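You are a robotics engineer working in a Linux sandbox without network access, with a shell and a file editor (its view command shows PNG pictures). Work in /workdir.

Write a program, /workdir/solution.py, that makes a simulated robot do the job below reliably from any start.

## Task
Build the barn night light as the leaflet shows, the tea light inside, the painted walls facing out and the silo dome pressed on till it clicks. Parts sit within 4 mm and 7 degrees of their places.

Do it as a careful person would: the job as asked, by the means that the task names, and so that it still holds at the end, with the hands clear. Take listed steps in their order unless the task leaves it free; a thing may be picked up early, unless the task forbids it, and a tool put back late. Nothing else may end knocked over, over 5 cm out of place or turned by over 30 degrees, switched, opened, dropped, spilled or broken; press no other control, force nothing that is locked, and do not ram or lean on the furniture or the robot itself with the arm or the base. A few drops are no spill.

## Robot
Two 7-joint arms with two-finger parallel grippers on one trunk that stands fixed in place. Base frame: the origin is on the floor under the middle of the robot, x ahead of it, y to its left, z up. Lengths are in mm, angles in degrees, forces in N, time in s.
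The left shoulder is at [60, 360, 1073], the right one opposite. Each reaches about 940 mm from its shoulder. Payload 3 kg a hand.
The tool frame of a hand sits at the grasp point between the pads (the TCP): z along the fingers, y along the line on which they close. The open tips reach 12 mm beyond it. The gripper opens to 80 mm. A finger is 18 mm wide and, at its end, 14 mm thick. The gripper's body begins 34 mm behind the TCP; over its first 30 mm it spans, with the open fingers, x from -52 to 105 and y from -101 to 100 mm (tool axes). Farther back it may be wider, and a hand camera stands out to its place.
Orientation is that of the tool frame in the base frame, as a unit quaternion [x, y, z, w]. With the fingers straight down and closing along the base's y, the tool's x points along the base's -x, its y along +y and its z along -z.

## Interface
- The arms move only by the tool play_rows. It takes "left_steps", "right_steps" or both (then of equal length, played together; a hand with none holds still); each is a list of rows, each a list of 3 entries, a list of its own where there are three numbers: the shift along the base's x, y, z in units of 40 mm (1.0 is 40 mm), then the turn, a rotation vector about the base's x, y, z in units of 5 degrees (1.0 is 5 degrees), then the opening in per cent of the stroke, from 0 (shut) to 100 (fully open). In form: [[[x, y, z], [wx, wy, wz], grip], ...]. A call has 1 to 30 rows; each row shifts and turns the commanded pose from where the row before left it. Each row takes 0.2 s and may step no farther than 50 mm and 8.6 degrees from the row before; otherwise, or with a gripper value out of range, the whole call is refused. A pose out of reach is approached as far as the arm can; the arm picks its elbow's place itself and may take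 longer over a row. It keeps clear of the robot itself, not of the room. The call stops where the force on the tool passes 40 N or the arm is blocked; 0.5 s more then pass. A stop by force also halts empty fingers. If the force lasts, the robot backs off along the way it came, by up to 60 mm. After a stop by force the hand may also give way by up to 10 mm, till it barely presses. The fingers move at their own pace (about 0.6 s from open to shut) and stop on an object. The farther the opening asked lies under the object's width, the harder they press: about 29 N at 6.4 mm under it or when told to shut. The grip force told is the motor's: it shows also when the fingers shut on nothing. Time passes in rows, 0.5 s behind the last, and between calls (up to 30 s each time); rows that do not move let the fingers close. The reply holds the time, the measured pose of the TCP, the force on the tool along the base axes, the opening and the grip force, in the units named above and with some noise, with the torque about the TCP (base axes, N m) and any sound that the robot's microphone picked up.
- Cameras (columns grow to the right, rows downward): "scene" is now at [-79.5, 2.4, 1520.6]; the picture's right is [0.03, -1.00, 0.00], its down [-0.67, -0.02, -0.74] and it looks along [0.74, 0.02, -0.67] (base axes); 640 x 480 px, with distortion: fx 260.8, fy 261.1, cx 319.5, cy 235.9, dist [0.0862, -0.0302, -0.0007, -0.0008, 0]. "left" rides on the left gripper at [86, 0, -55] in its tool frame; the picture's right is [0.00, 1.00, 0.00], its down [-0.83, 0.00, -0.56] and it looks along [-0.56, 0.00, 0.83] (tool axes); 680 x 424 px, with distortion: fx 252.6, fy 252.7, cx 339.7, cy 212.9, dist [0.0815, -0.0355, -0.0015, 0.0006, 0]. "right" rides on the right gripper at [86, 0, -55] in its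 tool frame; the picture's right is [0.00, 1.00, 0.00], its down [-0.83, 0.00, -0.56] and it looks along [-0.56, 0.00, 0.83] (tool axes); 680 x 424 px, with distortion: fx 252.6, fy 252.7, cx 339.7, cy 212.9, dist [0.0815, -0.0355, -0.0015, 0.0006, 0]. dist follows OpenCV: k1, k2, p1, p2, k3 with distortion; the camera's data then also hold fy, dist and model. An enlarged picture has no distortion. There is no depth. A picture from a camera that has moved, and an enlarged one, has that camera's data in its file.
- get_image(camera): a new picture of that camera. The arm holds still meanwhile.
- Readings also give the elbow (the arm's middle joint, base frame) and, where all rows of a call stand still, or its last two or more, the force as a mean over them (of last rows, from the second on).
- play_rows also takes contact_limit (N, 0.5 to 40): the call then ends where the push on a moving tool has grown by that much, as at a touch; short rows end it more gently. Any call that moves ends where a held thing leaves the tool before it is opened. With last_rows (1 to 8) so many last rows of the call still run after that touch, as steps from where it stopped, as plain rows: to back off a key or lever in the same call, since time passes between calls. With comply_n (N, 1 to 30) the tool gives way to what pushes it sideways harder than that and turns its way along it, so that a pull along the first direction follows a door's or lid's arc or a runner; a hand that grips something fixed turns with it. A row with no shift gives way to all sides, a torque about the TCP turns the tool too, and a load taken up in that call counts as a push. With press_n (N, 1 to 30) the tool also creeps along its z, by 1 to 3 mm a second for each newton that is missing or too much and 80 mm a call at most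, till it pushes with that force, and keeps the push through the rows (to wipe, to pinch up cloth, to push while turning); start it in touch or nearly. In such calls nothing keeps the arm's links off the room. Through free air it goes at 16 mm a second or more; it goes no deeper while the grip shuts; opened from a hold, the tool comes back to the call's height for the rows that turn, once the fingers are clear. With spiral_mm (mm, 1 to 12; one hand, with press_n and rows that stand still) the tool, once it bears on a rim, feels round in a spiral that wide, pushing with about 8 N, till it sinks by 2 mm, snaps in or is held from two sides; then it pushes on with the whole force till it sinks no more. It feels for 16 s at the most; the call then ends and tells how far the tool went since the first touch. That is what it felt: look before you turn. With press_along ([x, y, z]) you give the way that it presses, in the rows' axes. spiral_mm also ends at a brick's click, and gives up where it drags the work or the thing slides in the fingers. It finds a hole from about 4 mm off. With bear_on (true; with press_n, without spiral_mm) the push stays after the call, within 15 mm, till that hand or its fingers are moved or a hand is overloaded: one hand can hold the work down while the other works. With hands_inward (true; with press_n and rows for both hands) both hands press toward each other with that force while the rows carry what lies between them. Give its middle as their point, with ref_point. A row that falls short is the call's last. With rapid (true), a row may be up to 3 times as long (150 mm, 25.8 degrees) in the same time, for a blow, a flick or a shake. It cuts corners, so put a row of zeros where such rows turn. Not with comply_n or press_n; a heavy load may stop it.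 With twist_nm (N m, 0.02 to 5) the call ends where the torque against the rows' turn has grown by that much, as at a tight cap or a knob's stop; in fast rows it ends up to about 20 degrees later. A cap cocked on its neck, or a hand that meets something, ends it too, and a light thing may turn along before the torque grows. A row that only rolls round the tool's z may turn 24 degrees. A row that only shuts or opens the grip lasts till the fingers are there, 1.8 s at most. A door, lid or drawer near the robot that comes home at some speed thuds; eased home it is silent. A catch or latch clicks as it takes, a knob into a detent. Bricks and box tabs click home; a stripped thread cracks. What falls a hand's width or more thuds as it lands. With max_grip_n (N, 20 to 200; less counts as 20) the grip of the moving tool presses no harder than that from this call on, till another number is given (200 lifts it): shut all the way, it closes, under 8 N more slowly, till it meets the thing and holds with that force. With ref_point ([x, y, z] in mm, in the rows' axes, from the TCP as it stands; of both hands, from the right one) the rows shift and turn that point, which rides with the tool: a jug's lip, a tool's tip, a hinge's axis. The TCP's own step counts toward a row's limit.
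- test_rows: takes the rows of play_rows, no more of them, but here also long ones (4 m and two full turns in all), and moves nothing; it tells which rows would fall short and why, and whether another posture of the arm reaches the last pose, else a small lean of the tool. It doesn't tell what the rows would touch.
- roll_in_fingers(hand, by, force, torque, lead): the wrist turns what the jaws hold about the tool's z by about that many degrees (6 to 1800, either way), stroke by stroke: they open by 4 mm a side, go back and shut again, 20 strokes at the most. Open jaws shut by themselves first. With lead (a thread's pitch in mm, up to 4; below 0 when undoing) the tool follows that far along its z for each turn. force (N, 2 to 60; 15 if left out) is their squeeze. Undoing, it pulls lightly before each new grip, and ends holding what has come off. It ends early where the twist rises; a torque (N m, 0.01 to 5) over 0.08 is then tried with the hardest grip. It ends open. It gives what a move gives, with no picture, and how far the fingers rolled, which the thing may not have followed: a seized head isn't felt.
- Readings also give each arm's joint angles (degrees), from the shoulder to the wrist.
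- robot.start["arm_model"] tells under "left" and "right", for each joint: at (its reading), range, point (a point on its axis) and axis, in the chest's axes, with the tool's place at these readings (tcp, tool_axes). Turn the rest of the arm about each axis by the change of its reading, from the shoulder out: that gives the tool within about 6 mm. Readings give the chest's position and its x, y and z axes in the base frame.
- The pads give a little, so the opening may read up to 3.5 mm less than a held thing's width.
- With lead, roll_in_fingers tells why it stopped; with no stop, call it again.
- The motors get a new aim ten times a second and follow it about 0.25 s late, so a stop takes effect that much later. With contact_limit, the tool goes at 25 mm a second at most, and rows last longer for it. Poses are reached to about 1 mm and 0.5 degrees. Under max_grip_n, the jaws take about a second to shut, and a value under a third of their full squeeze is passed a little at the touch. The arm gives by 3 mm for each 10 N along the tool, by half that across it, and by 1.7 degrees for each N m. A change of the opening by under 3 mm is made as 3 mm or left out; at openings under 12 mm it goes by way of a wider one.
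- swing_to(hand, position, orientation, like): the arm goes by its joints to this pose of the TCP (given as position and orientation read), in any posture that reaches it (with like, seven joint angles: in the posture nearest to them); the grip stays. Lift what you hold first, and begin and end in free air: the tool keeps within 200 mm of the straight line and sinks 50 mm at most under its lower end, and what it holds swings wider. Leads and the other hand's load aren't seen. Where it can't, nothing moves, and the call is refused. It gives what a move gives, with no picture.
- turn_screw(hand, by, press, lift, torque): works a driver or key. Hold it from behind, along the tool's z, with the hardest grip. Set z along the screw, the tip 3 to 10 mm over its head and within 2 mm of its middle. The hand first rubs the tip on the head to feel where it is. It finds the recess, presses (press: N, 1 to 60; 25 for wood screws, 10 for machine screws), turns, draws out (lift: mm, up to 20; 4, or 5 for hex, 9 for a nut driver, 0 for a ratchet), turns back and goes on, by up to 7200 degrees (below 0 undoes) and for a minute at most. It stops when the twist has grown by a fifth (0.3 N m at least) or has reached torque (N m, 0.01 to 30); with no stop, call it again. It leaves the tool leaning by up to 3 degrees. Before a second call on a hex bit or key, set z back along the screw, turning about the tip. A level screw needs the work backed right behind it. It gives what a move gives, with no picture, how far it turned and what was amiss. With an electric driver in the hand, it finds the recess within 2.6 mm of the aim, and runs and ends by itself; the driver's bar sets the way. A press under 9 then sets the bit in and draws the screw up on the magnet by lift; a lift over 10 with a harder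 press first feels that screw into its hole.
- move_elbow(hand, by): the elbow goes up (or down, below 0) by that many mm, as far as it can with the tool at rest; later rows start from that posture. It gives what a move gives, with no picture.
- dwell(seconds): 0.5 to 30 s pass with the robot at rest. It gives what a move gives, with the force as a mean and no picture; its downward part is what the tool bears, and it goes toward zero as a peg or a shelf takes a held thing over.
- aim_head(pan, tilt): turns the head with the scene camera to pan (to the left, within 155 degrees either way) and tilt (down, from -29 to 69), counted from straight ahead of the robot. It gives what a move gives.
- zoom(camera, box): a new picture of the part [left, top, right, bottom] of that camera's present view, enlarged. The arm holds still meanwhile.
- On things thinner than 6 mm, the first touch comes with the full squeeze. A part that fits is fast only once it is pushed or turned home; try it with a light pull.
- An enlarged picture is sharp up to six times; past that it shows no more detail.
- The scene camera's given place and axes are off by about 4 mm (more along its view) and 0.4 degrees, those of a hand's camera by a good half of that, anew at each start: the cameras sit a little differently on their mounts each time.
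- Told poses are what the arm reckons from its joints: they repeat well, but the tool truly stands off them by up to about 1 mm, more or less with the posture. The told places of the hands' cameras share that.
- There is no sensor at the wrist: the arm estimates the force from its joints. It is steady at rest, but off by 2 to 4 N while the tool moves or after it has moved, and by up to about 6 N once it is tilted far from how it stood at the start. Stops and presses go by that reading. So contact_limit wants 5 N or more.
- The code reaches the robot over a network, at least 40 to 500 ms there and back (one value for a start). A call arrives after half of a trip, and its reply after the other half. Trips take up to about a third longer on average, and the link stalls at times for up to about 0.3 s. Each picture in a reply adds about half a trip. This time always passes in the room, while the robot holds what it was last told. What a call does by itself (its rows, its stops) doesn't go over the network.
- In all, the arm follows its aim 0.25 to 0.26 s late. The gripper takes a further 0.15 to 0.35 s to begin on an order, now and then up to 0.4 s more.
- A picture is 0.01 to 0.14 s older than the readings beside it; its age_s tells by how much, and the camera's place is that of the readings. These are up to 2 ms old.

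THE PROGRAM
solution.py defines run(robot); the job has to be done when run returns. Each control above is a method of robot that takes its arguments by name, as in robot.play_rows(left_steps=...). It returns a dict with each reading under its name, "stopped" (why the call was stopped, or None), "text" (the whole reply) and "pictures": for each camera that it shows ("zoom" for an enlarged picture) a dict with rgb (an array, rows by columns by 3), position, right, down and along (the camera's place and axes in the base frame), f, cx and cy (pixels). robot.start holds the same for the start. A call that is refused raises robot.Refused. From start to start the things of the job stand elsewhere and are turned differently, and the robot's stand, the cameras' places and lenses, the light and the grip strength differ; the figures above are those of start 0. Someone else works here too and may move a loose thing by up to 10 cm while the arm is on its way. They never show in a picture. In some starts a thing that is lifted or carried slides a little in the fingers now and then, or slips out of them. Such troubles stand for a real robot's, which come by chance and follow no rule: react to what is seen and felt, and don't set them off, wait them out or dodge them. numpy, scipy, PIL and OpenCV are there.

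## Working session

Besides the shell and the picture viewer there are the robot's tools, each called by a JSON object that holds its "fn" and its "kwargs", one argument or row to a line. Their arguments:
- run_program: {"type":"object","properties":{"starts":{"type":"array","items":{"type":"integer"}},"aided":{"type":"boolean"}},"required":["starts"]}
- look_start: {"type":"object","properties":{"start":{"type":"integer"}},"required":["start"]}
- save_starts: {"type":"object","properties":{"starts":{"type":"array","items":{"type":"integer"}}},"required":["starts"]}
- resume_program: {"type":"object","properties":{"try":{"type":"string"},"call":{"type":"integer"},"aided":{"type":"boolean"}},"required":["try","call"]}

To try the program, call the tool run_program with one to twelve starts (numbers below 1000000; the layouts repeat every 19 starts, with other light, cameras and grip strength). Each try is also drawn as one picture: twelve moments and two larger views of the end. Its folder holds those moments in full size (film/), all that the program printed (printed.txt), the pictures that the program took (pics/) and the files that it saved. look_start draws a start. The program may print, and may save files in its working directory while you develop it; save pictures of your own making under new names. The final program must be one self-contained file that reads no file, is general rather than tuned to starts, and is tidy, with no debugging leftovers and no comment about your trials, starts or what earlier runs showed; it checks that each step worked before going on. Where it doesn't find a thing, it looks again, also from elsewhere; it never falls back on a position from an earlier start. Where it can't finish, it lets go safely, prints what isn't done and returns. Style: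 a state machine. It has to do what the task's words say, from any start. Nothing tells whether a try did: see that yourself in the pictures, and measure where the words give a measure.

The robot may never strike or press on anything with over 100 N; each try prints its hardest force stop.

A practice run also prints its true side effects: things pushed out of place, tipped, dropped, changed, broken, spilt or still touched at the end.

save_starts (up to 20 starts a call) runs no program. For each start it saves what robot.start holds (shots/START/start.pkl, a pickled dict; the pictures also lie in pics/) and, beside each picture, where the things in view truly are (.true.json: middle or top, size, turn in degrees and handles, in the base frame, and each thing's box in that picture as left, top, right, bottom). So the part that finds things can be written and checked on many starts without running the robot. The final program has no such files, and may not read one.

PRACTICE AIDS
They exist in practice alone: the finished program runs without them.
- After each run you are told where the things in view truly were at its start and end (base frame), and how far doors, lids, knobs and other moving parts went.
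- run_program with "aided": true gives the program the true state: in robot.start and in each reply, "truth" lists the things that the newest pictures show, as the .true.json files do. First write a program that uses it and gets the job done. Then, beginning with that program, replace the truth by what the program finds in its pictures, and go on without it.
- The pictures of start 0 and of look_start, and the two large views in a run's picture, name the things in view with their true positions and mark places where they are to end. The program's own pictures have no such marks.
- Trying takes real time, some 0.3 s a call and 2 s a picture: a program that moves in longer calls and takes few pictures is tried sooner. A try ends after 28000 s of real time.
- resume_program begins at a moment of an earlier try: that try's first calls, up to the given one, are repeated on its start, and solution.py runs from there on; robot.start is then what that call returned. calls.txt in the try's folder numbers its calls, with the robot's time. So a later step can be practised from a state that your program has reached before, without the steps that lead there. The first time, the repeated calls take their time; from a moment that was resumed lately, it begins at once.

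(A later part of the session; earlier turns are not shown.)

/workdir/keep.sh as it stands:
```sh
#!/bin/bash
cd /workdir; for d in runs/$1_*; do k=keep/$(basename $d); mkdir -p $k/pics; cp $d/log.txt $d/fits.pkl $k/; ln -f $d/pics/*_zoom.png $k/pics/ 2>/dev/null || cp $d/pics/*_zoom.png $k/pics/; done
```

{"fn": "run_program", "kwargs": {
  "starts": [66,67,68,69,70,71,72,73,74,75,76,77],
  "aided": true
}}

```text
start 66: the program ran to its end; ended at 2265 s after 881 calls; force stops 0; side effects: none; picture: runs/029_start66/film.png
truly, at the start (base frame, mm): barn base board middle [780.0, -14.0, 801.0], turned -92.0 degrees; barn gable middle [970.0, 350.0, 802.0], turned -106.0 degrees; barn gable middle [935.0, 227.0, 802.0], turned -106.0 degrees; barn side wall middle [903.0, 370.0, 780.0], turned -106.0 degrees; barn side wall middle [867.0, 247.0, 780.0], turned -106.0 degrees; plywood pine middle [846.0, 424.0, 791.0], turned -106.0 degrees; plywood pine middle [790.0, 232.0, 791.0], turned -106.0 degrees; plywood sunflower middle [827.0, 358.0, 782.0], turned -106.0 degrees; plywood sunflower middle [809.0, 297.0, 782.0], turned -106.0 degrees; picket fence middle [778.0, 424.0, 772.0], turned -106.0 degrees; picket fence middle [733.0, 267.0, 772.0], turned -106.0 degrees; battery tea light middle [625.0, -63.0, 757.0], turned -123.0 degrees; barn roof middle [862.0, -284.0, 777.0], turned -105.0 degrees; cupola middle [633.0, 31.0, 754.0], turned -91.0 degrees; heart finial middle [755.0, 346.0, 768.0], turned -106.0 degrees; silo ring middle [621.0, -217.0, 755.0], turned -62.0 degrees
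truly, at the end (base frame, mm): barn base board middle [651.0, 49.0, 801.0], turned -97.0 degrees; barn gable middle [721.0, 75.0, 806.0], turned 83.0 degrees; barn gable middle [634.0, 87.0, 806.0], turned -97.0 degrees; barn side wall middle [683.0, 125.0, 784.0], turned 173.0 degrees; barn side wall middle [672.0, 37.0, 784.0], turned -7.0 degrees; plywood pine middle [725.0, 169.0, 795.0], turned -97.0 degrees; plywood pine middle [692.0, -91.0, 795.0], turned -97.0 degrees; plywood sunflower middle [655.0, 174.0, 786.0], turned -97.0 degrees; plywood sunflower middle [622.0, -76.0, 786.0], turned -97.0 degrees; picket fence middle [577.0, -17.0, 776.0], turned -97.0 degrees; picket fence middle [600.0, 171.0, 776.0], turned -97.0 degrees; battery tea light middle [678.0, 80.0, 775.0], turned 170.0 degrees; barn roof middle [678.0, 81.0, 848.0], turned -97.0 degrees; cupola middle [678.0, 81.0, 890.0], turned -97.0 degrees; heart finial middle [679.0, 80.0, 914.0], turned -97.0 degrees; silo ring middle [674.0, -33.0, 777.0], turned 43.0 degrees
[156] Trouble: INJECT left wall
[248] Trouble: INJECT right wall
[356] Trouble: INJECT roof
[412] Trouble: INJECT cupola
[508] Trouble: INJECT lower white ring
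[741] Trouble: INJECT right pine
[881] All parts are on.

start 67: the program ran to its end; ended at 2145 s after 877 calls; force stops 1, the hardest at 40 N; side effects: none; picture: runs/029_start67/film.png
truly, at the start (base frame, mm): barn base board middle [811.0, -72.0, 801.0], turned -114.0 degrees; barn gable middle [856.0, 317.0, 802.0], turned -97.0 degrees; barn gable middle [840.0, 190.0, 802.0], turned -97.0 degrees; barn side wall middle [787.0, 325.0, 780.0], turned -97.0 degrees; barn side wall middle [771.0, 198.0, 780.0], turned -97.0 degrees; plywood pine middle [722.0, 370.0, 791.0], turned -97.0 degrees; plywood pine middle [697.0, 171.0, 791.0], turned -97.0 degrees; plywood sunflower middle [713.0, 302.0, 782.0], turned -97.0 degrees; plywood sunflower middle [705.0, 239.0, 782.0], turned -97.0 degrees; picket fence middle [655.0, 360.0, 772.0], turned -97.0 degrees; picket fence middle [635.0, 197.0, 772.0], turned -97.0 degrees; battery tea light middle [593.0, -116.0, 757.0], turned -98.0 degrees; barn roof middle [817.0, -379.0, 777.0], turned -95.0 degrees; cupola middle [610.0, -59.0, 754.0], turned -117.0 degrees; heart finial middle [645.0, 279.0, 768.0], turned -97.0 degrees; silo ring middle [593.0, -236.0, 755.0], turned -86.0 degrees
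truly, at the end (base frame, mm): barn base board middle [668.0, -23.0, 801.0], turned -122.0 degrees; barn gable middle [742.0, -27.0, 806.0], turned 58.0 degrees; barn gable middle [667.0, 19.0, 806.0], turned -122.0 degrees; barn side wall middle [728.0, 33.0, 784.0], turned 148.0 degrees; barn side wall middle [682.0, -42.0, 784.0], turned -32.0 degrees; plywood pine middle [784.0, 56.0, 795.0], turned -122.0 degrees; plywood pine middle [647.0, -167.0, 795.0], turned -121.0 degrees; plywood sunflower middle [723.0, 90.0, 786.0], turned -122.0 degrees; plywood sunflower middle [589.0, -125.0, 786.0], turned -122.0 degrees; picket fence middle [572.0, -53.0, 776.0], turned -121.0 degrees; picket fence middle [671.0, 110.0, 776.0], turned -122.0 degrees; battery tea light middle [705.0, -5.0, 775.0], turned 171.0 degrees; barn roof middle [705.0, -4.0, 848.0], turned -122.0 degrees; cupola middle [705.0, -4.0, 890.0], turned -122.0 degrees; heart finial middle [705.0, -3.0, 914.0], turned -122.0 degrees; silo ring middle [654.0, -106.0, 777.0], turned -73.0 degrees
[72] Trouble: the cupola faces another way
[88] Trouble: stopped in row 6 (right hand): the held thing left the tool; the commanded pose is now the measured one
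[208] Trouble: INJECT back gable
[286] Trouble: INJECT right wall
[360] Trouble: stopped in row 16 (right hand): the held thing left the tool; the commanded pose is now the measured one
[500] Trouble: INJECT heart
[663] Trouble: INJECT right sunflower
[709] Trouble: INJECT right pine
[877] All parts are on.

start 68: the program ran to its end; ended at 6926 s after 1803 calls; force stops 0; side effects: none; picture: runs/029_start68/film.png
truly, at the start (base frame, mm): barn base board middle [783.0, 52.0, 801.0], turned -78.0 degrees; barn gable middle [818.0, 432.0, 802.0], turned -101.0 degrees; barn gable middle [794.0, 307.0, 802.0], turned -101.0 degrees; barn side wall middle [750.0, 446.0, 780.0], turned -101.0 degrees; barn side wall middle [725.0, 320.0, 780.0], turned -101.0 degrees; plywood pine middle [688.0, 495.0, 791.0], turned -101.0 degrees; plywood pine middle [649.0, 298.0, 791.0], turned -101.0 degrees; plywood sunflower middle [675.0, 428.0, 782.0], turned -101.0 degrees; plywood sunflower middle [663.0, 365.0, 782.0], turned -101.0 degrees; picket fence middle [621.0, 489.0, 772.0], turned -101.0 degrees; picket fence middle [589.0, 329.0, 772.0], turned -101.0 degrees; battery tea light middle [611.0, 11.0, 757.0], turned -97.0 degrees; barn roof middle [926.0, -205.0, 777.0], turned -100.0 degrees; cupola middle [592.0, 86.0, 754.0], turned -90.0 degrees; heart finial middle [605.0, 409.0, 768.0], turned -101.0 degrees; silo ring middle [593.0, -165.0, 755.0], turned -122.0 degrees
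truly, at the end (base frame, mm): barn base board middle [675.0, 86.0, 801.0], turned -91.0 degrees; barn gable middle [801.0, 467.0, 803.0], turned -98.0 degrees; barn gable middle [653.0, 122.0, 806.0], turned -91.0 degrees; barn side wall middle [809.0, 172.0, 744.0], turned 177.0 degrees; barn side wall middle [981.0, -35.0, 744.0], turned -140.0 degrees; plywood pine middle [735.0, 214.0, 795.0], turned -91.0 degrees; plywood pine middle [731.0, -48.0, 795.0], turned -91.0 degrees; plywood sunflower middle [664.0, 211.0, 786.0], turned -90.0 degrees; plywood sunflower middle [659.0, -42.0, 786.0], turned 89.0 degrees; picket fence middle [608.0, 513.0, 772.0], turned -99.0 degrees; picket fence middle [610.0, 202.0, 776.0], turned -91.0 degrees; battery tea light middle [698.0, 121.0, 775.0], turned -99.0 degrees; barn roof middle [926.0, -205.0, 777.0], turned -100.0 degrees; cupola middle [724.0, -300.0, 754.0], turned -90.0 degrees; heart finial middle [596.0, 432.0, 768.0], turned -100.0 degrees; silo ring middle [706.0, 8.0, 777.0], turned -69.0 degrees
[73] Trouble: stopped in row 5 (left hand): the held thing left the tool; the commanded pose is now the measured one
[78] Trouble: INJECT front gable
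[183] Trouble: INJECT back gable
[297] Trouble: cannot find the back gable
[416] Trouble: cannot find the back gable
[418] Not done: back gable, left wall, right wall, roof, cupola, heart, lower white ring, red ring, upper white ring, dome, left sunflower, right sunflower, right pine, left pine, left fence, right fence
FAILED back gable
[425] Trouble: the fingers met something at the left wall
[444] Trouble: the fingers met something at the left wall
[549] Trouble: the left wall does not show in its place
[737] Trouble: cannot find the left wall
[739] Not done: left wall, right wall, lower white ring, red ring, upper white ring, dome, left sunflower, right sunflower, right pine, left pine, left fence, right fence
FAILED left wall
[752] Trouble: INJECT right wall
[794] Trouble: there is no way to move the right wall
[805] Trouble: there is no way to move the right wall
[817] Trouble: there is no way to move the right wall
[829] Trouble: there is no way to move the right wall
[841] Trouble: there is no way to move the right wall
[844] Not done: right wall, lower white ring, red ring, upper white ring, dome, left sunflower, right sunflower, right pine, left pine, left fence, right fence
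FAILED right wall
[860] Trouble: INJECT lower white ring
[919] Trouble: the red ring has moved
[936] Trouble: INJECT red ring
[1024] Trouble: INJECT dome
[1133] Trouble: INJECT right sunflower
[1208] Trouble: the right hand missed the right sunflower
[1350] Trouble: INJECT left pine
[1377] Trouble: the fingers met something at the left pine
[1395] Trouble: the fingers met something at the left pine
[1413] Trouble: the fingers met something at the left pine
[1505] Trouble: INJECT left fence
[1590] Trouble: INJECT right fence
[1697] Trouble: cannot find the right fence
[1801] Trouble: cannot find the right fence
[1803] Not done: right fence
FAILED right fence

start 69: the program ran to its end; ended at 2791 s after 977 calls; force stops 0; side effects: barn cupola on the floor; picture: runs/029_start69/film.png
truly, at the start (base frame, mm): barn base board middle [788.0, 106.0, 801.0], turned -79.0 degrees; barn gable middle [884.0, 525.0, 802.0], turned -87.0 degrees; barn gable middle [891.0, 397.0, 802.0], turned -87.0 degrees; barn side wall middle [814.0, 521.0, 780.0], turned -87.0 degrees; barn side wall middle [821.0, 393.0, 780.0], turned -87.0 degrees; plywood pine middle [742.0, 553.0, 791.0], turned -87.0 degrees; plywood pine middle [753.0, 353.0, 791.0], turned -87.0 degrees; plywood sunflower middle [746.0, 485.0, 782.0], turned -87.0 degrees; plywood sunflower middle [749.0, 421.0, 782.0], turned -87.0 degrees; picket fence middle [678.0, 532.0, 772.0], turned -87.0 degrees; picket fence middle [687.0, 368.0, 772.0], turned -87.0 degrees; battery tea light middle [625.0, 65.0, 757.0], turned -119.0 degrees; barn roof middle [886.0, -157.0, 777.0], turned -44.0 degrees; cupola middle [628.0, 138.0, 754.0], turned -85.0 degrees; heart finial middle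 [682.0, 450.0, 768.0], turned -87.0 degrees; silo ring middle [652.0, -20.0, 755.0], turned -64.0 degrees
truly, at the end (base frame, mm): barn base board middle [687.0, 128.0, 801.0], turned -90.0 degrees; barn gable middle [754.0, 163.0, 806.0], turned 90.0 degrees; barn gable middle [665.0, 163.0, 806.0], turned -90.0 degrees; barn side wall middle [710.0, 207.0, 784.0], turned 180.0 degrees; barn side wall middle [710.0, 147.0, 785.0], turned -180.0 degrees; plywood pine middle [746.0, 256.0, 795.0], turned -90.0 degrees; plywood pine middle [745.0, -6.0, 795.0], turned -90.0 degrees; plywood sunflower middle [675.0, 253.0, 786.0], turned -90.0 degrees; plywood sunflower middle [673.0, 0.0, 786.0], turned -90.0 degrees; picket fence middle [621.0, 53.0, 776.0], turned -90.0 degrees; picket fence middle [622.0, 243.0, 776.0], turned -90.0 degrees; battery tea light middle [710.0, 164.0, 775.0], turned -121.0 degrees; barn roof middle [710.0, 157.0, 850.0], turned -90.0 degrees; cupola middle [228.0, -274.0, 14.0], turned -146.0 degrees; heart finial middle [671.0, 480.0, 768.0], turned -91.0 degrees; silo ring middle [719.0, 49.0, 777.0], turned -33.0 degrees
[214] Trouble: INJECT right wall
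[305] Trouble: INJECT roof
[355] Trouble: INJECT cupola
[455] Trouble: cannot find the cupola
[553] Trouble: cannot find the cupola
[555] Not done: cupola, heart, lower white ring, red ring, upper white ring, dome, left sunflower, right sunflower, right pine, left pine, left fence, right fence
FAILED cupola
[623] Trouble: INJECT upper white ring
[716] Trouble: INJECT left sunflower
[825] Trouble: INJECT right sunflower
[977] All parts are on.

start 70: the program ran to its end; ended at 3985 s after 1195 calls; force stops 0; side effects: none; picture: runs/029_start70/film.png
truly, at the start (base frame, mm): barn base board middle [766.0, 22.0, 801.0], turned -83.0 degrees; barn gable middle [810.0, 443.0, 802.0], turned -84.0 degrees; barn gable middle [823.0, 316.0, 802.0], turned -84.0 degrees; barn side wall middle [740.0, 436.0, 780.0], turned -84.0 degrees; barn side wall middle [754.0, 309.0, 780.0], turned -84.0 degrees; plywood pine middle [667.0, 464.0, 791.0], turned -84.0 degrees; plywood pine middle [688.0, 265.0, 791.0], turned -84.0 degrees; plywood sunflower middle [674.0, 397.0, 782.0], turned -84.0 degrees; plywood sunflower middle [681.0, 333.0, 782.0], turned -84.0 degrees; picket fence middle [604.0, 440.0, 772.0], turned -84.0 degrees; picket fence middle [621.0, 276.0, 772.0], turned -84.0 degrees; battery tea light middle [616.0, -67.0, 757.0], turned -101.0 degrees; barn roof middle [838.0, -240.0, 777.0], turned -107.0 degrees; cupola middle [589.0, 122.0, 754.0], turned -116.0 degrees; heart finial middle [613.0, 358.0, 768.0], turned -84.0 degrees; silo ring middle [581.0, -178.0, 755.0], turned -64.0 degrees
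truly, at the end (base frame, mm): barn base board middle [657.0, 67.0, 801.0], turned -93.0 degrees; barn gable middle [825.0, 467.0, 802.0], turned -85.0 degrees; barn gable middle [636.0, 103.0, 806.0], turned -93.0 degrees; barn side wall middle [682.0, 144.0, 793.0], turned -3.0 degrees; barn side wall middle [678.0, 57.0, 784.0], turned -3.0 degrees; plywood pine middle [720.0, 192.0, 795.0], turned 87.0 degrees; plywood pine middle [708.0, -69.0, 795.0], turned -93.0 degrees; plywood sunflower middle [650.0, 193.0, 786.0], turned -93.0 degrees; plywood sunflower middle [637.0, -60.0, 786.0], turned 87.0 degrees; picket fence middle [587.0, -5.0, 776.0], turned -92.0 degrees; picket fence middle [596.0, 185.0, 776.0], turned -93.0 degrees; battery tea light middle [681.0, 100.0, 775.0], turned -88.0 degrees; barn roof middle [838.0, -240.0, 777.0], turned -107.0 degrees; cupola middle [640.0, -408.0, 754.0], turned -90.0 degrees; heart finial middle [604.0, 384.0, 768.0], turned -85.0 degrees; silo ring middle [685.0, -13.0, 777.0], turned -43.0 degrees
[132] Trouble: INJECT back gable
[198] Trouble: there is no way to move the back gable
[209] Trouble: there is no way to move the back gable
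[220] Trouble: there is no way to move the back gable
[231] Trouble: there is no way to move the back gable
[242] Trouble: there is no way to move the back gable
[245] Not done: back gable, left wall, right wall, roof, cupola, heart, lower white ring, red ring, upper white ring, dome, left sunflower, right sunflower, right pine, left pine, left fence, right fence
FAILED back gable
[268] Trouble: stopped in row 4 (left hand): the held thing left the tool; the commanded pose is now the measured one
[343] Trouble: stopped in row 6 (left hand): the held thing left the tool; the commanded pose is now the measured one
[346] Trouble: INJECT right wall
[385] Trouble: stopped in row 6 (left hand): the held thing left the tool; the commanded pose is now the measured one
[402] Trouble: the right wall is not where it was
[470] Trouble: INJECT lower white ring
[554] Trouble: INJECT upper white ring
[643] Trouble: INJECT left sunflower
[693] Trouble: INJECT right sunflower
[802] Trouble: INJECT right pine
[918] Trouble: cannot find the right pine
[1022] Trouble: cannot find the right pine
[1024] Not done: right pine, left pine, left fence, right fence
FAILED right pine
[1038] Trouble: INJECT left pine
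[1109] Trouble: INJECT left fence
[1195] All parts are on.

start 71: the program ran to its end; ended at 2514 s after 972 calls; force stops 0; side effects: none; picture: runs/029_start71/film.png
truly, at the start (base frame, mm): barn base board middle [814.0, 88.0, 801.0], turned -78.0 degrees; barn gable middle [882.0, 492.0, 802.0], turned -82.0 degrees; barn gable middle [900.0, 365.0, 802.0], turned -82.0 degrees; barn side wall middle [813.0, 482.0, 780.0], turned -82.0 degrees; barn side wall middle [830.0, 355.0, 780.0], turned -82.0 degrees; plywood pine middle [739.0, 508.0, 791.0], turned -82.0 degrees; plywood pine middle [766.0, 310.0, 791.0], turned -82.0 degrees; plywood sunflower middle [748.0, 441.0, 782.0], turned -82.0 degrees; plywood sunflower middle [757.0, 377.0, 782.0], turned -82.0 degrees; picket fence middle [677.0, 482.0, 772.0], turned -82.0 degrees; picket fence middle [699.0, 319.0, 772.0], turned -82.0 degrees; battery tea light middle [629.0, 28.0, 757.0], turned -72.0 degrees; barn roof middle [882.0, -186.0, 777.0], turned -90.0 degrees; cupola middle [611.0, 105.0, 754.0], turned -90.0 degrees; heart finial middle [688.0, 400.0, 768.0], turned -82.0 degrees; silo ring middle [668.0, -111.0, 755.0], turned -99.0 degrees
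truly, at the end (base frame, mm): barn base board middle [684.0, 113.0, 801.0], turned -93.0 degrees; barn gable middle [752.0, 145.0, 806.0], turned 88.0 degrees; barn gable middle [664.0, 149.0, 806.0], turned -93.0 degrees; barn side wall middle [710.0, 191.0, 784.0], turned 177.0 degrees; barn side wall middle [706.0, 103.0, 784.0], turned -3.0 degrees; plywood pine middle [748.0, 239.0, 795.0], turned -93.0 degrees; plywood pine middle [736.0, -23.0, 795.0], turned -93.0 degrees; plywood sunflower middle [678.0, 239.0, 786.0], turned -93.0 degrees; plywood sunflower middle [664.0, -14.0, 786.0], turned -93.0 degrees; picket fence middle [615.0, 41.0, 776.0], turned -93.0 degrees; picket fence middle [624.0, 232.0, 776.0], turned -93.0 degrees; battery tea light middle [709.0, 147.0, 775.0], turned 0.0 degrees; barn roof middle [709.0, 147.0, 848.0], turned -93.0 degrees; cupola middle [709.0, 147.0, 890.0], turned -93.0 degrees; heart finial middle [709.0, 147.0, 914.0], turned -93.0 degrees; silo ring middle [712.0, 34.0, 777.0], turned -56.0 degrees
[75] Trouble: INJECT front gable
[332] Trouble: INJECT left wall
[424] Trouble: INJECT right wall
[560] Trouble: INJECT heart
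[703] Trouble: INJECT left sunflower
[843] Trouble: INJECT left pine
[910] Trouble: INJECT right fence
[972] All parts are on.

start 72: the program ran to its end; ended at 4099 s after 1246 calls; force stops 0; side effects: none; picture: runs/029_start72/film.png
truly, at the start (base frame, mm): barn base board middle [762.0, 26.0, 801.0], turned -83.0 degrees; barn gable middle [960.0, 407.0, 802.0], turned -117.0 degrees; barn gable middle [902.0, 293.0, 802.0], turned -117.0 degrees; barn side wall middle [898.0, 438.0, 780.0], turned -117.0 degrees; barn side wall middle [840.0, 324.0, 780.0], turned -117.0 degrees; plywood pine middle [852.0, 502.0, 791.0], turned -117.0 degrees; plywood pine middle [761.0, 324.0, 791.0], turned -117.0 degrees; plywood sunflower middle [821.0, 442.0, 782.0], turned -117.0 degrees; plywood sunflower middle [792.0, 384.0, 782.0], turned -117.0 degrees; picket fence middle [786.0, 516.0, 772.0], turned -117.0 degrees; picket fence middle [711.0, 369.0, 772.0], turned -117.0 degrees; battery tea light middle [602.0, -57.0, 757.0], turned -79.0 degrees; barn roof middle [941.0, -237.0, 777.0], turned -101.0 degrees; cupola middle [600.0, 148.0, 754.0], turned -86.0 degrees; heart finial middle [749.0, 442.0, 768.0], turned -117.0 degrees; silo ring middle [596.0, -150.0, 755.0], turned -120.0 degrees
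truly, at the end (base frame, mm): barn base board middle [674.0, 85.0, 801.0], turned -95.0 degrees; barn gable middle [743.0, 114.0, 806.0], turned 85.0 degrees; barn gable middle [655.0, 122.0, 806.0], turned -95.0 degrees; barn side wall middle [703.0, 160.0, 794.0], turned -6.0 degrees; barn side wall middle [695.0, 74.0, 784.0], turned -5.0 degrees; plywood pine middle [743.0, 208.0, 795.0], turned 85.0 degrees; plywood pine middle [719.0, -53.0, 795.0], turned -95.0 degrees; plywood sunflower middle [807.0, 462.0, 782.0], turned -121.0 degrees; plywood sunflower middle [648.0, -41.0, 786.0], turned -95.0 degrees; picket fence middle [601.0, 17.0, 776.0], turned -95.0 degrees; picket fence middle [618.0, 206.0, 776.0], turned -95.0 degrees; battery tea light middle [700.0, 117.0, 775.0], turned -69.0 degrees; barn roof middle [699.0, 118.0, 848.0], turned -96.0 degrees; cupola middle [699.0, 118.0, 890.0], turned -95.0 degrees; heart finial middle [699.0, 117.0, 914.0], turned -96.0 degrees; silo ring middle [699.0, 5.0, 837.0], turned -110.0 degrees
[76] Trouble: INJECT front gable
[341] Trouble: INJECT left wall
[441] Trouble: the fingers missed the right wall
[483] Trouble: INJECT right wall
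[578] Trouble: INJECT cupola
[648] Trouble: INJECT lower white ring
[757] Trouble: INJECT dome
[770] Trouble: there is no way to move the dome
[782] Trouble: there is no way to move the dome
[794] Trouble: there is no way to move the dome
[806] Trouble: there is no way to move the dome
[818] Trouble: there is no way to move the dome
[821] Not done: dome, left sunflower, right sunflower, right pine, left pine, left fence, right fence
FAILED dome
[833] Trouble: INJECT left sunflower
[933] Trouble: cannot find the left sunflower
[1031] Trouble: cannot find the left sunflower
[1033] Not done: left sunflower, right sunflower, right pine, left pine, left fence, right fence
FAILED left sunflower
[1067] Trouble: INJECT right pine
[1111] Trouble: INJECT left pine
[1246] All parts are on.

start 73: the program ran to its end; ended at 3508 s after 1202 calls; force stops 0; side effects: none; picture: runs/029_start73/film.png
truly, at the start (base frame, mm): barn base board middle [823.0, 11.0, 801.0], turned -92.0 degrees; barn gable middle [827.0, 443.0, 802.0], turned -77.0 degrees; barn gable middle [855.0, 318.0, 802.0], turned -77.0 degrees; barn side wall middle [759.0, 428.0, 780.0], turned -77.0 degrees; barn side wall middle [787.0, 303.0, 780.0], turned -77.0 degrees; plywood pine middle [683.0, 448.0, 791.0], turned -77.0 degrees; plywood pine middle [727.0, 253.0, 791.0], turned -77.0 degrees; plywood sunflower middle [698.0, 381.0, 782.0], turned -77.0 degrees; plywood sunflower middle [712.0, 319.0, 782.0], turned -77.0 degrees; picket fence middle [623.0, 416.0, 772.0], turned -77.0 degrees; picket fence middle [659.0, 256.0, 772.0], turned -77.0 degrees; battery tea light middle [674.0, -5.0, 757.0], turned -96.0 degrees; barn roof middle [868.0, -262.0, 777.0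], turned -70.0 degrees; cupola middle [609.0, 70.0, 754.0], turned -93.0 degrees; heart finial middle [641.0, 336.0, 768.0], turned -77.0 degrees; silo ring middle [631.0, -78.0, 755.0], turned -69.0 degrees
truly, at the end (base frame, mm): barn base board middle [644.0, 50.0, 801.0], turned -93.0 degrees; barn gable middle [712.0, 81.0, 806.0], turned 87.0 degrees; barn gable middle [624.0, 86.0, 806.0], turned -93.0 degrees; barn side wall middle [670.0, 127.0, 784.0], turned 176.0 degrees; barn side wall middle [672.0, 33.0, 773.0], turned 93.0 degrees; plywood pine middle [709.0, 175.0, 795.0], turned -94.0 degrees; plywood pine middle [693.0, -87.0, 795.0], turned 87.0 degrees; plywood sunflower middle [639.0, 176.0, 786.0], turned -93.0 degrees; plywood sunflower middle [622.0, -77.0, 786.0], turned -93.0 degrees; picket fence middle [573.0, -21.0, 776.0], turned -93.0 degrees; picket fence middle [585.0, 169.0, 776.0], turned -94.0 degrees; battery tea light middle [668.0, 84.0, 775.0], turned -60.0 degrees; barn roof middle [668.0, 84.0, 848.0], turned -93.0 degrees; cupola middle [667.0, 84.0, 890.0], turned -93.0 degrees; heart finial middle [667.0, 84.0, 914.0], turned -93.0 degrees; silo ring middle [671.0, -30.0, 777.0], turned -57.0 degrees
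[38] Trouble: INJECT tea light
[119] Trouble: INJECT front gable
[187] Trouble: the cupola has moved
[234] Trouble: stopped in row 6 (right hand): the held thing left the tool; the commanded pose is now the measured one
[292] Trouble: INJECT left wall
[395] Trouble: INJECT right wall
[408] Trouble: there is no way to move the right wall
[420] Trouble: there is no way to move the right wall
[432] Trouble: there is no way to move the right wall
[444] Trouble: there is no way to move the right wall
[456] Trouble: there is no way to move the right wall
[459] Not done: right wall, roof, cupola, heart, lower white ring, red ring, upper white ring, dome, left sunflower, right sunflower, right pine, left pine, left fence, right fence
FAILED right wall
[520] Trouble: INJECT heart
[581] Trouble: INJECT lower white ring
[734] Trouble: INJECT right sunflower
[796] Trouble: stopped in row 6 (right hand): the held thing left the tool; the commanded pose is now the measured one
[823] Trouble: stopped in row 4 (right hand): the held thing left the tool; the commanded pose is now the measured one
[888] Trouble: the fingers missed the right pine
[943] Trouble: INJECT right pine
[1053] Trouble: INJECT left fence
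[1139] Trouble: INJECT right fence
[1202] All parts are on.

start 74: the program ran to its end; ended at 3409 s after 1197 calls; force stops 0; side effects: none; picture: runs/029_start74/film.png
truly, at the start (base frame, mm): barn base board middle [811.0, 93.0, 801.0], turned -98.0 degrees; barn gable middle [822.0, 546.0, 802.0], turned -74.0 degrees; barn gable middle [857.0, 423.0, 802.0], turned -74.0 degrees; barn side wall middle [755.0, 527.0, 780.0], turned -74.0 degrees; barn side wall middle [790.0, 404.0, 780.0], turned -74.0 degrees; plywood pine middle [677.0, 542.0, 791.0], turned -74.0 degrees; plywood pine middle [733.0, 350.0, 791.0], turned -74.0 degrees; plywood sunflower middle [696.0, 476.0, 782.0], turned -74.0 degrees; plywood sunflower middle [714.0, 415.0, 782.0], turned -74.0 degrees; picket fence middle [620.0, 506.0, 772.0], turned -74.0 degrees; picket fence middle [666.0, 349.0, 772.0], turned -74.0 degrees; battery tea light middle [628.0, 50.0, 757.0], turned -64.0 degrees; barn roof middle [914.0, -173.0, 777.0], turned -109.0 degrees; cupola middle [645.0, 114.0, 754.0], turned -75.0 degrees; heart finial middle [643.0, 428.0, 768.0], turned -74.0 degrees; silo ring middle [603.0, -62.0, 755.0], turned -88.0 degrees
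truly, at the end (base frame, mm): barn base board middle [720.0, 118.0, 801.0], turned -106.0 degrees; barn gable middle [794.0, 133.0, 806.0], turned 74.0 degrees; barn gable middle [709.0, 158.0, 806.0], turned -106.0 degrees; barn side wall middle [763.0, 188.0, 784.0], turned 164.0 degrees; barn side wall middle [726.0, 87.0, 766.0], turned 46.0 degrees; plywood pine middle [812.0, 225.0, 795.0], turned -107.0 degrees; plywood pine middle [738.0, -27.0, 795.0], turned -107.0 degrees; plywood sunflower middle [744.0, 241.0, 786.0], turned -106.0 degrees; plywood sunflower middle [671.0, -1.0, 786.0], turned -107.0 degrees; picket fence middle [636.0, 65.0, 776.0], turned -107.0 degrees; picket fence middle [689.0, 247.0, 776.0], turned 74.0 degrees; battery tea light middle [751.0, 146.0, 775.0], turned 23.0 degrees; barn roof middle [751.0, 146.0, 848.0], turned -106.0 degrees; cupola middle [751.0, 146.0, 890.0], turned -106.0 degrees; heart finial middle [751.0, 146.0, 914.0], turned -106.0 degrees; silo ring middle [729.0, 34.0, 785.0], turned -74.0 degrees
[76] Trouble: INJECT front gable
[288] Trouble: INJECT right wall
[301] Trouble: there is no way to move the right wall
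[313] Trouble: there is no way to move the right wall
[325] Trouble: there is no way to move the right wall
[337] Trouble: there is no way to move the right wall
[349] Trouble: there is no way to move the right wall
[352] Not done: right wall, roof, cupola, heart, lower white ring, red ring, upper white ring, dome, left sunflower, right sunflower, right pine, left pine, left fence, right fence
FAILED right wall
[366] Trouble: INJECT roof
[427] Trouble: INJECT cupola
[479] Trouble: INJECT heart
[596] Trouble: the lower white ring does not go home
[703] Trouble: cannot find the lower white ring
[810] Trouble: cannot find the lower white ring
[812] Not done: lower white ring, red ring, upper white ring, dome, left sunflower, right sunflower, right pine, left pine, left fence, right fence
FAILED lower white ring
[825] Trouble: INJECT left sunflower
[951] Trouble: INJECT left pine
[1038] Trouble: INJECT left fence
[1138] Trouble: INJECT right fence
[1197] All parts are on.

start 75: the program ran to its end; ended at 4433 s after 1376 calls; force stops 0; side effects: none; picture: runs/029_start75/film.png
truly, at the start (base frame, mm): barn base board middle [819.0, 17.0, 801.0], turned -94.0 degrees; barn gable middle [839.0, 437.0, 802.0], turned -90.0 degrees; barn gable middle [838.0, 309.0, 802.0], turned -90.0 degrees; barn side wall middle [769.0, 437.0, 780.0], turned -90.0 degrees; barn side wall middle [768.0, 309.0, 780.0], turned -90.0 degrees; plywood pine middle [699.0, 474.0, 791.0], turned -90.0 degrees; plywood pine middle [698.0, 274.0, 791.0], turned -90.0 degrees; plywood sunflower middle [698.0, 406.0, 782.0], turned -90.0 degrees; plywood sunflower middle [698.0, 342.0, 782.0], turned -90.0 degrees; picket fence middle [634.0, 456.0, 772.0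], turned -90.0 degrees; picket fence middle [633.0, 292.0, 772.0], turned -90.0 degrees; battery tea light middle [620.0, 33.0, 757.0], turned -99.0 degrees; barn roof middle [862.0, -254.0, 777.0], turned -82.0 degrees; cupola middle [671.0, 117.0, 754.0], turned -114.0 degrees; heart finial middle [633.0, 374.0, 768.0], turned -90.0 degrees; silo ring middle [635.0, -194.0, 755.0], turned -88.0 degrees
truly, at the end (base frame, mm): barn base board middle [663.0, 88.0, 801.0], turned -90.0 degrees; barn gable middle [730.0, 123.0, 806.0], turned 90.0 degrees; barn gable middle [641.0, 123.0, 806.0], turned -90.0 degrees; barn side wall middle [685.0, 145.0, 780.0], turned 180.0 degrees; barn side wall middle [685.0, 79.0, 784.0], turned 0.0 degrees; plywood pine middle [722.0, 215.0, 795.0], turned 90.0 degrees; plywood pine middle [721.0, -47.0, 795.0], turned -90.0 degrees; plywood sunflower middle [651.0, 213.0, 786.0], turned -90.0 degrees; plywood sunflower middle [649.0, -41.0, 786.0], turned -90.0 degrees; picket fence middle [632.0, 481.0, 772.0], turned -93.0 degrees; picket fence middle [598.0, 203.0, 776.0], turned -90.0 degrees; battery tea light middle [685.0, 122.0, 775.0], turned 39.0 degrees; barn roof middle [686.0, 123.0, 848.0], turned -90.0 degrees; cupola middle [686.0, 123.0, 890.0], turned 90.0 degrees; heart finial middle [628.0, 398.0, 768.0], turned -93.0 degrees; silo ring middle [696.0, 10.0, 837.0], turned -73.0 degrees
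[80] Trouble: stopped in row 7 (right hand): the held thing left the tool; the commanded pose is now the measured one
[160] Trouble: INJECT front gable
[278] Trouble: INJECT left wall
[291] Trouble: there is no way to move the left wall
[302] Trouble: there is no way to move the left wall
[314] Trouble: there is no way to move the left wall
[326] Trouble: there is no way to move the left wall
[338] Trouble: there is no way to move the left wall
[341] Not done: left wall, right wall, roof, cupola, heart, lower white ring, red ring, upper white ring, dome, left sunflower, right sunflower, right pine, left pine, left fence, right fence
FAILED left wall
[379] Trouble: INJECT roof
[433] Trouble: INJECT cupola
[538] Trouble: cannot find the cupola
[648] Trouble: cannot find the cupola
[650] Not done: cupola, heart, lower white ring, red ring, upper white ring, dome, left sunflower, right sunflower, right pine, left pine, left fence, right fence
FAILED cupola
[657] Trouble: the lower white ring has moved
[810] Trouble: INJECT right sunflower
[918] Trouble: INJECT right pine
[984] Trouble: INJECT left pine
[1032] Trouble: stopped in row 7 (left hand): the held thing left the tool; the commanded pose is now the measured one
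[1116] Trouble: INJECT left fence
[1164] Trouble: INJECT right fence
[1263] Trouble: cannot find the right fence
[1374] Trouble: cannot find the right fence
[1376] Not done: right fence
FAILED right fence

start 76: the program ran to its end; ended at 1285 s after 299 calls; force stops 0; side effects: none; picture: runs/029_start76/film.png
truly, at the start (base frame, mm): barn base board middle [803.0, 5.0, 801.0], turned -101.0 degrees; barn gable middle [842.0, 392.0, 802.0], turned -98.0 degrees; barn gable middle [824.0, 265.0, 802.0], turned -98.0 degrees; barn side wall middle [772.0, 401.0, 780.0], turned -98.0 degrees; barn side wall middle [755.0, 275.0, 780.0], turned -98.0 degrees; plywood pine middle [708.0, 447.0, 791.0], turned -98.0 degrees; plywood pine middle [681.0, 248.0, 791.0], turned -98.0 degrees; plywood sunflower middle [699.0, 379.0, 782.0], turned -98.0 degrees; plywood sunflower middle [690.0, 316.0, 782.0], turned -98.0 degrees; picket fence middle [641.0, 437.0, 772.0], turned -98.0 degrees; picket fence middle [619.0, 275.0, 772.0], turned -98.0 degrees; battery tea light middle [650.0, 13.0, 757.0], turned -92.0 degrees; barn roof middle [928.0, -264.0, 777.0], turned -87.0 degrees; cupola middle [629.0, 112.0, 754.0], turned -85.0 degrees; heart finial middle [630.0, 356.0, 768.0], turned -98.0 degrees; silo ring middle [646.0, -196.0, 755.0], turned -85.0 degrees
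truly, at the end (base frame, mm): barn base board middle [787.0, 21.0, 801.0], turned -103.0 degrees; barn gable middle [834.0, 410.0, 802.0], turned -100.0 degrees; barn gable middle [811.0, 283.0, 802.0], turned -100.0 degrees; barn side wall middle [764.0, 421.0, 780.0], turned -100.0 degrees; barn side wall middle [743.0, 295.0, 780.0], turned -99.0 degrees; plywood pine middle [702.0, 468.0, 791.0], turned -100.0 degrees; plywood pine middle [668.0, 271.0, 791.0], turned -100.0 degrees; plywood sunflower middle [690.0, 401.0, 782.0], turned -98.0 degrees; plywood sunflower middle [679.0, 338.0, 782.0], turned -100.0 degrees; picket fence middle [635.0, 461.0, 772.0], turned -100.0 degrees; picket fence middle [607.0, 300.0, 772.0], turned -100.0 degrees; battery tea light middle [815.0, 50.0, 775.0], turned -15.0 degrees; barn roof middle [928.0, -264.0, 777.0], turned -87.0 degrees; cupola middle [629.0, 112.0, 754.0], turned -85.0 degrees; heart finial middle [621.0, 380.0, 768.0], turned -100.0 degrees; silo ring middle [646.0, -196.0, 755.0], turned -85.0 degrees
[90] Trouble: INJECT front gable
[191] Trouble: cannot find the front gable
[297] Trouble: cannot find the front gable
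[299] Not done: front gable, back gable, left wall, right wall, roof, cupola, heart, lower white ring, red ring, upper white ring, dome, left sunflower, right sunflower, right pine, left pine, left fence, right fence
FAILED front gable

start 77: the simulator could not run this start; take another
```

```bash
cd /workdir && export OMP_NUM_THREADS=1; rm -rf runs/029_start77; ./keep.sh 029; python inj.py 029 all | cut -c1-150; for s in 69 70 72; do grep -B1 "wall is on" runs/029_start$s/log.txt | grep fit | cut -c1-170; done; tail -30 data/tl.txt | cut -c1-100 | tail -3; cat data/tf.txt
```

```text
66 156 left wall WRONG t180|H DONE
66 248 right wall ok t90|H DONE
66 356 roof ok t0 DONE
66 412 cupola ok t83|H DONE
66 508 lower white ring no|ok t90|H DONE
66 741 right pine ok t54|H|H DONE
67 208 back gable no|ok t19 DONE
67 286 right wall ok t90|H|stopped in row 16 (rig|ok t90|H DONE
67 500 heart ok t0 DONE
67 663 right sunflower ok t0 DONE
67 709 right pine ok t90|H DONE
68 78 front gable ok t7 DONE
68 183 back gable no|ok t113|no|ok t117|no|cannot find|no|ok t114|no FAIL
68 752 right wall no|ok t90|no|ok t89|there is no way to mov|ok t90|there is no way to mov|ok t90|there is no way to mov FAIL
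68 860 lower white ring ok t1 DONE
68 936 red ring WRONG t0 DONE
68 1024 dome WRONG t159|H DONE
68 1133 right sunflower ok t81|H|right hand missed|ok t90|H|H DONE
68 1350 left pine ok t90|fingers met something |ok t90|fingers met something |ok t90|fingers met something |ok t89|H|H DONE
68 1505 left fence ok t90|H|H DONE
68 1590 right fence no|WRONG t88|no|cannot find|no|WRONG t85|no|cannot find FAIL
69 214 right wall ok t180|H|H DONE
69 305 roof ok t0 DONE
69 355 cupola no|cannot find|no|cannot find FAIL
69 623 upper white ring WRONG t1 DONE
69 716 left sunflower ok t90|H|H DONE
69 825 right sunflower ok t90|H DONE
70 132 back gable ok t23|there is no way to mov|ok t24|there is no way to mov|ok t25|there is no way to mov|ok t24|there is no way to mov|ok t24 FAIL
70 346 right wall ok t91|stopped in row 6 (left|ok t84|is not where it was|ok t90|H DONE
70 470 lower white ring ok t0 DONE
70 554 upper white ring WRONG t0 DONE
70 643 left sunflower ok t17 DONE
70 693 right sunflower ok t116|H DONE
70 802 right pine no|WRONG t136|no|cannot find|no|WRONG t130|no|cannot find FAIL
70 1038 left pine ok t91|H DONE
70 1109 left fence ok t134|H DONE
71 75 front gable ok t90|H|H|H DONE
71 332 left wall ok t23|H|H DONE
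71 424 right wall ok t19|H|H DONE
71 560 heart ok t1 DONE
71 703 left sunflower ok t90|H|H DONE
71 843 left pine ok t1 DONE
71 910 right fence ok t89|H DONE
72 76 front gable no|ok t51|no|ok t54|H|H DONE
72 341 left wall ok t179|H|H DONE
72 483 right wall ok t90|H DONE
72 578 cupola ok t0 DONE
72 648 lower white ring WRONG t1 DONE
72 757 dome WRONG t164|there is no way to mov|WRONG t164|there is no way to mov|WRONG t164|there is no way to mov|WRONG t164|there is no way to mov|WR
72 833 left sunflower no|cannot find|no|cannot find FAIL
72 1067 right pine ok t0 DONE
72 1111 left pine ok t91|H|H DONE
73 38 tea light ok t10 DONE
73 119 front gable ok t101|H DONE
73 292 left wall no|ok t90|H DONE
73 395 right wall ok t90|there is no way to mov|ok t90|there is no way to mov|ok t90|there is no way to mov|ok t90|there is no way to mov|ok t90 FAIL
73 520 heart ok t1 DONE
73 581 lower white ring ok t0 DONE
73 734 right sunflower ok t90|H|stopped in row 6 (righ|ok t90|stopped in row 4 (righ|ok t90|H DONE
73 943 right pine ok t90|H DONE
73 1053 left fence ok t115|H DONE
73 1139 right fence ok t90|H DONE
74 76 front gable ok t91|H DONE
74 288 right wall ok t90|there is no way to mov|ok t90|there is no way to mov|ok t91|there is no way to mov|ok t91|there is no way to mov|ok t90 FAIL
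74 366 roof ok t0 DONE
74 427 cupola ok t1 DONE
74 479 heart ok t91|H DONE
74 825 left sunflower ok t89|H|H DONE
74 951 left pine ok t90|H|H DONE
74 1038 left fence ok t90|H|H DONE
74 1138 right fence ok t89|H DONE
75 160 front gable ok t66|H|H DONE
75 278 left wall ok t52|there is no way to mov|ok t52|there is no way to mov|ok t52|there is no way to mov|ok t52|there is no way to mov|ok t52 FAIL
75 379 roof ok t0 DONE
75 433 cupola no|cannot find|no|WRONG t131|no|cannot find FAIL
75 810 right sunflower ok t95|H|H|H DONE
75 918 right pine ok t101|H DONE
75 984 left pine ok t91|H|stopped in row 7 (left|ok t90|H|H DONE
75 1116 left fence ok t0 DONE
75 1164 right fence no|cannot find|no|ok t29|no|WRONG t95|no|cannot find FAIL
76 90 front gable no|cannot find|no|ok t1|no|cannot find FAIL
67 14
[203 445]   fit#144 left wall 0.78/381/0.72 [ 0.27 -0.14  0.22  0.11  0.6   0.44] @ [710.02 207.34 762.76] -179.5 true-err [-0.21  0.44  1.26] 0.5 tilt 0
[289 691]   fit#179 right wall 0.80/374/0.66 [-0.08 -0.03  0.8  -0.21 -0.32  0.63] @ [709.57 118.67 762.8 ] 0.7 true-err [-0.56 -0.3  -7.7 ] -0.3 tilt 180
[334 976]   fit#305 left wall 0.77/323/0.57 [ 0.23  0.22 -0.45 -0.2  -0.14 -0.2 ] @ [682.95 144.3  761.85] 177.1 true-err [ 1.    0.27 -8.65] 0.1 tilt 180
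[454 1349]   fit#394 right wall 0.92/399/0.86 [-0.24 -0.11  0.33  0.02 -0.2  -0.17] @ [677.65  56.26 762.46] -2.9 true-err [-0.43 -0.8   0.96] 0.1 tilt 0
[434 1375]   fit#381 left wall 0.67/371/0.52 [ 0.15 -0.55  2.07 -0.76  1.04 -0.1 ] @ [703.33 162.4  763.96] 174.8 true-err [-0.1   1.19 -6.54] 0.8 tilt 180
[534 1683]   fit#452 right wall 0.94/398/0.88 [-0.2  -0.22  0.5  -0.1  -0.05 -0.23] @ [695.22  73.44 763.15] -5.5 true-err [ 0.2  -0.57  1.65] -0.5 tilt 0
91 red ring sh0.98/334 err nan tilt 0/? d25 low 740.0 t32
93 dome sh1.00/240 err nan tilt 5/? d19 low 740.0 t28
52 of 94
50
('28_54', 250) left wall 0.81/1027/0.78 at [659.97 290.84 783.57] site [619.24 304.2 ] low 758 gap -2 41s
('28_54', 294) left wall 0.95/354/0.89 at [660.17 291.4  783.87] site [619.85 504.35] low 758 gap -2 22s
('28_57', 492) right fence 0.66/268/0.16 at [ 903.33 -674.39  772.21] site [ 799.79 -504.85] low 744 gap 15 159s
```

```bash
cd /workdir && for f in runs/029_*/log.txt; do awk -v f=${f:14:2} '/SLIDE/{print f, $0; k=1; next} k&&/play_/&&/press|push/{s=$0; sub(/ q \[[^]]*\]/,"",s); print "     ", substr(s,1,170)} k&&/best#/{print "     ", substr($0,1,130); k=0}' $f; done | sed -E 's/ +/ /g'
```

```text
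66 [268 703] SLIDE right wall [775.98 259.97 762.1 ] face 180 to [808.87 248. 762.1 ] left lean 0
 [284 771] best#238 right wall True 0.89/1557 @ [808.24 248.59 762.43] tilt 90 true-err [ 0.24 -0.41 0.43] 0.2 tilt 90 off 
67 [307 732] SLIDE right wall [779.07 209.66 762.1 ] face 180 to [796.57 179.35 762.1 ] left lean 0
 [323 798] best#274 right wall True 0.93/1499 @ [796.86 179.39 762.97] tilt 90 true-err [-0.14 -0.61 0.97] 0.3 tilt 90 off 
67 [729 1780] SLIDE right pine [647.41 182.8 762. ] face 0 to [674.23 205.3 762. ] left lean 0
 [746 1846] best#496 right pine True 0.94/735 @ [648.51 184.24 762.98] tilt 90 true-err [ 0.51 -0.76 0.98] 0.1 tilt 90 off 
68 [596 2393] SLIDE left wall [815.18 206.23 744.1 ] face 0 to [809.1 171.76 744.1 ] left lean 0
 [612 2461] best#738 left wall False 0.45/1008 @ [809.1 171.76 744.1 ] tilt 90 true-err [ 0.1 -0.24 0.1 ] 0.1 tilt 90 off 
68 [1230 4665] SLIDE right sunflower [699.32 276.64 744.05] face 180 to [734.32 276.64 744.05] left lean 0
 [1247 4734] best#1306 right sunflower True 0.86/553 @ [733.25 277.07 745.44] tilt 90 true-err [0.25 0.07 1.44] 0.5 tilt 90 off 
69 [737 2094] SLIDE left sunflower [727.59 241.47 766.05] face 180 to [760.48 253.44 766.05] left lean 40
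 [754 2166] best#614 left sunflower True 0.79/555 @ [732.92 238.69 766. ] tilt 90 true-err [ 0.92 -0.31 -0. ] -0.2 tilt 90 off 
69 [837 2409] SLIDE right sunflower [697.93 446.78 762.05] face 0 to [732.93 446.78 762.05] left lean 0
 [854 2476] best#648 right sunflower True 0.84/593 @ [709.17 446.86 762.18] tilt 90 true-err [ 1.17 -0.14 0.18] -0.0 tilt 90 off
70 [358 1020] SLIDE right wall [708.45 348.63 762.1 ] face 0 to [743.45 288.01 762.1 ] left lean 20
 [376 1090] best#342 right wall True 0.74/1006 @ [738.15 302.13 762.42] tilt 90 true-err [0.15 0.13 0.42] 0.2 tilt 90 off 
70 [719 1992] SLIDE right sunflower [ 603.68 -107.1 758.23] face 153 to [ 586.18 -137.41 758.23] left lean 0
 [741 2072] best#569 right sunflower True 0.81/550 @ [ 604.03 -115.62 756.63] tilt 109 true-err [ 0.03 -0.62 0.63] -0.4 tilt 10
71 [108 287] SLIDE front gable [752.44 289.16 755.73] face 14 to [779.25 311.66 755.73] left lean 0
 [125 330] best#125 front gable True 0.74/1093 @ [751.58 304.73 744.78] tilt 90 true-err [-0.42 0.73 0.78] 0.5 tilt 90 off 
71 [723 1848] SLIDE left sunflower [773.86 446.16 762.05] face 180 to [806.75 458.13 762.05] left lean 0
 [739 1912] best#456 left sunflower True 0.85/596 @ [779.32 448.31 762.83] tilt 90 true-err [-0.68 0.31 0.83] -0.6 tilt 90 off 
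72 [118 369] SLIDE front gable [741.2 322.85 793.78] face 39 to [774.09 310.88 793.78] left lean 0
 [134 435] best#161 front gable False 0.16/1357 @ [774.09 310.88 793.78] tilt 51 [([839.0, 440.0, 802.0], 0), ([747.0, 320.0, 791
72 [157 573] SLIDE front gable [747.06 319.94 791.25] face 36 to [764.56 289.63 791.25] left lean 0
 [173 642] best#221 front gable True 0.89/984 @ [745.67 316.46 789.63] tilt 57 true-err [ 0.67 -0.54 0.63] -0.1 tilt 57 off 
72 [173 642] SLIDE front gable [745.67 316.46 789.63] face 34 to [772.48 293.96 789.63] left lean 0
 [190 712] best#242 front gable True 0.74/864 @ [738.64 317.31 768.33] tilt 84 true-err [ 0.64 -0.69 0.33] 0.3 tilt 84 off 
72 [454 1413] SLIDE right wall [699.6 359.16 762.1 ] face 0 to [734.6 298.54 762.1 ] left lean 20
 [471 1482] best#418 right wall True 0.77/993 @ [733.98 299.59 762.35] tilt 89 true-err [-0.02 0.59 0.35] 0.2 tilt 90 off 
73 [746 2042] SLIDE right sunflower [733. 341.41 762.05] face 180 to [786.63 386.4 762.05] left lean 0
 [763 2112] best#575 right sunflower True 0.82/597 @ [777.25 376.7 762.31] tilt 90 true-err [0.25 1.7 0.31] -0.5 tilt 90 off 
73 [963 2803] SLIDE right pine [726.34 353.85 762. ] face 0 to [720.26 388.32 762. ] left lean 0
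 [979 2869] best#671 right pine True 0.93/760 @ [723.02 382.69 762.86] tilt 90 true-err [0.02 1.69 0.86] 0.1 tilt 90 off 
74 [97 219] SLIDE front gable [741.78 137.8 766.1 ] face 0 to [760.01 241.2 766.1 ] left lean 0
 [115 287] best#130 front gable True 0.85/1129 @ [757.85 235.09 765.5 ] tilt 90 true-err [ 0.85 0.09 -0.5 ] 0.2 tilt 90 off 
74 [498 1312] SLIDE heart [585.28 465.85 744. ] face 180 to [567.78 435.54 744. ] left lean 0
 [514 1377] best#438 heart True 0.83/378 @ [570.81 437.83 744.03] tilt 89 true-err [0.81 0.83 0.03] 0.2 tilt 90 off 
75 [1005 2836] SLIDE left pine [735.92 416.2 762. ] face 0 to [741.99 381.73 762. ] left lean 0
 [1021 2900] best#806 left pine True 0.90/722 @ [741.5 389.62 762.82] tilt 89 true-err [ 0.5 -0.38 0.82] 0.1 tilt 90 off 
```

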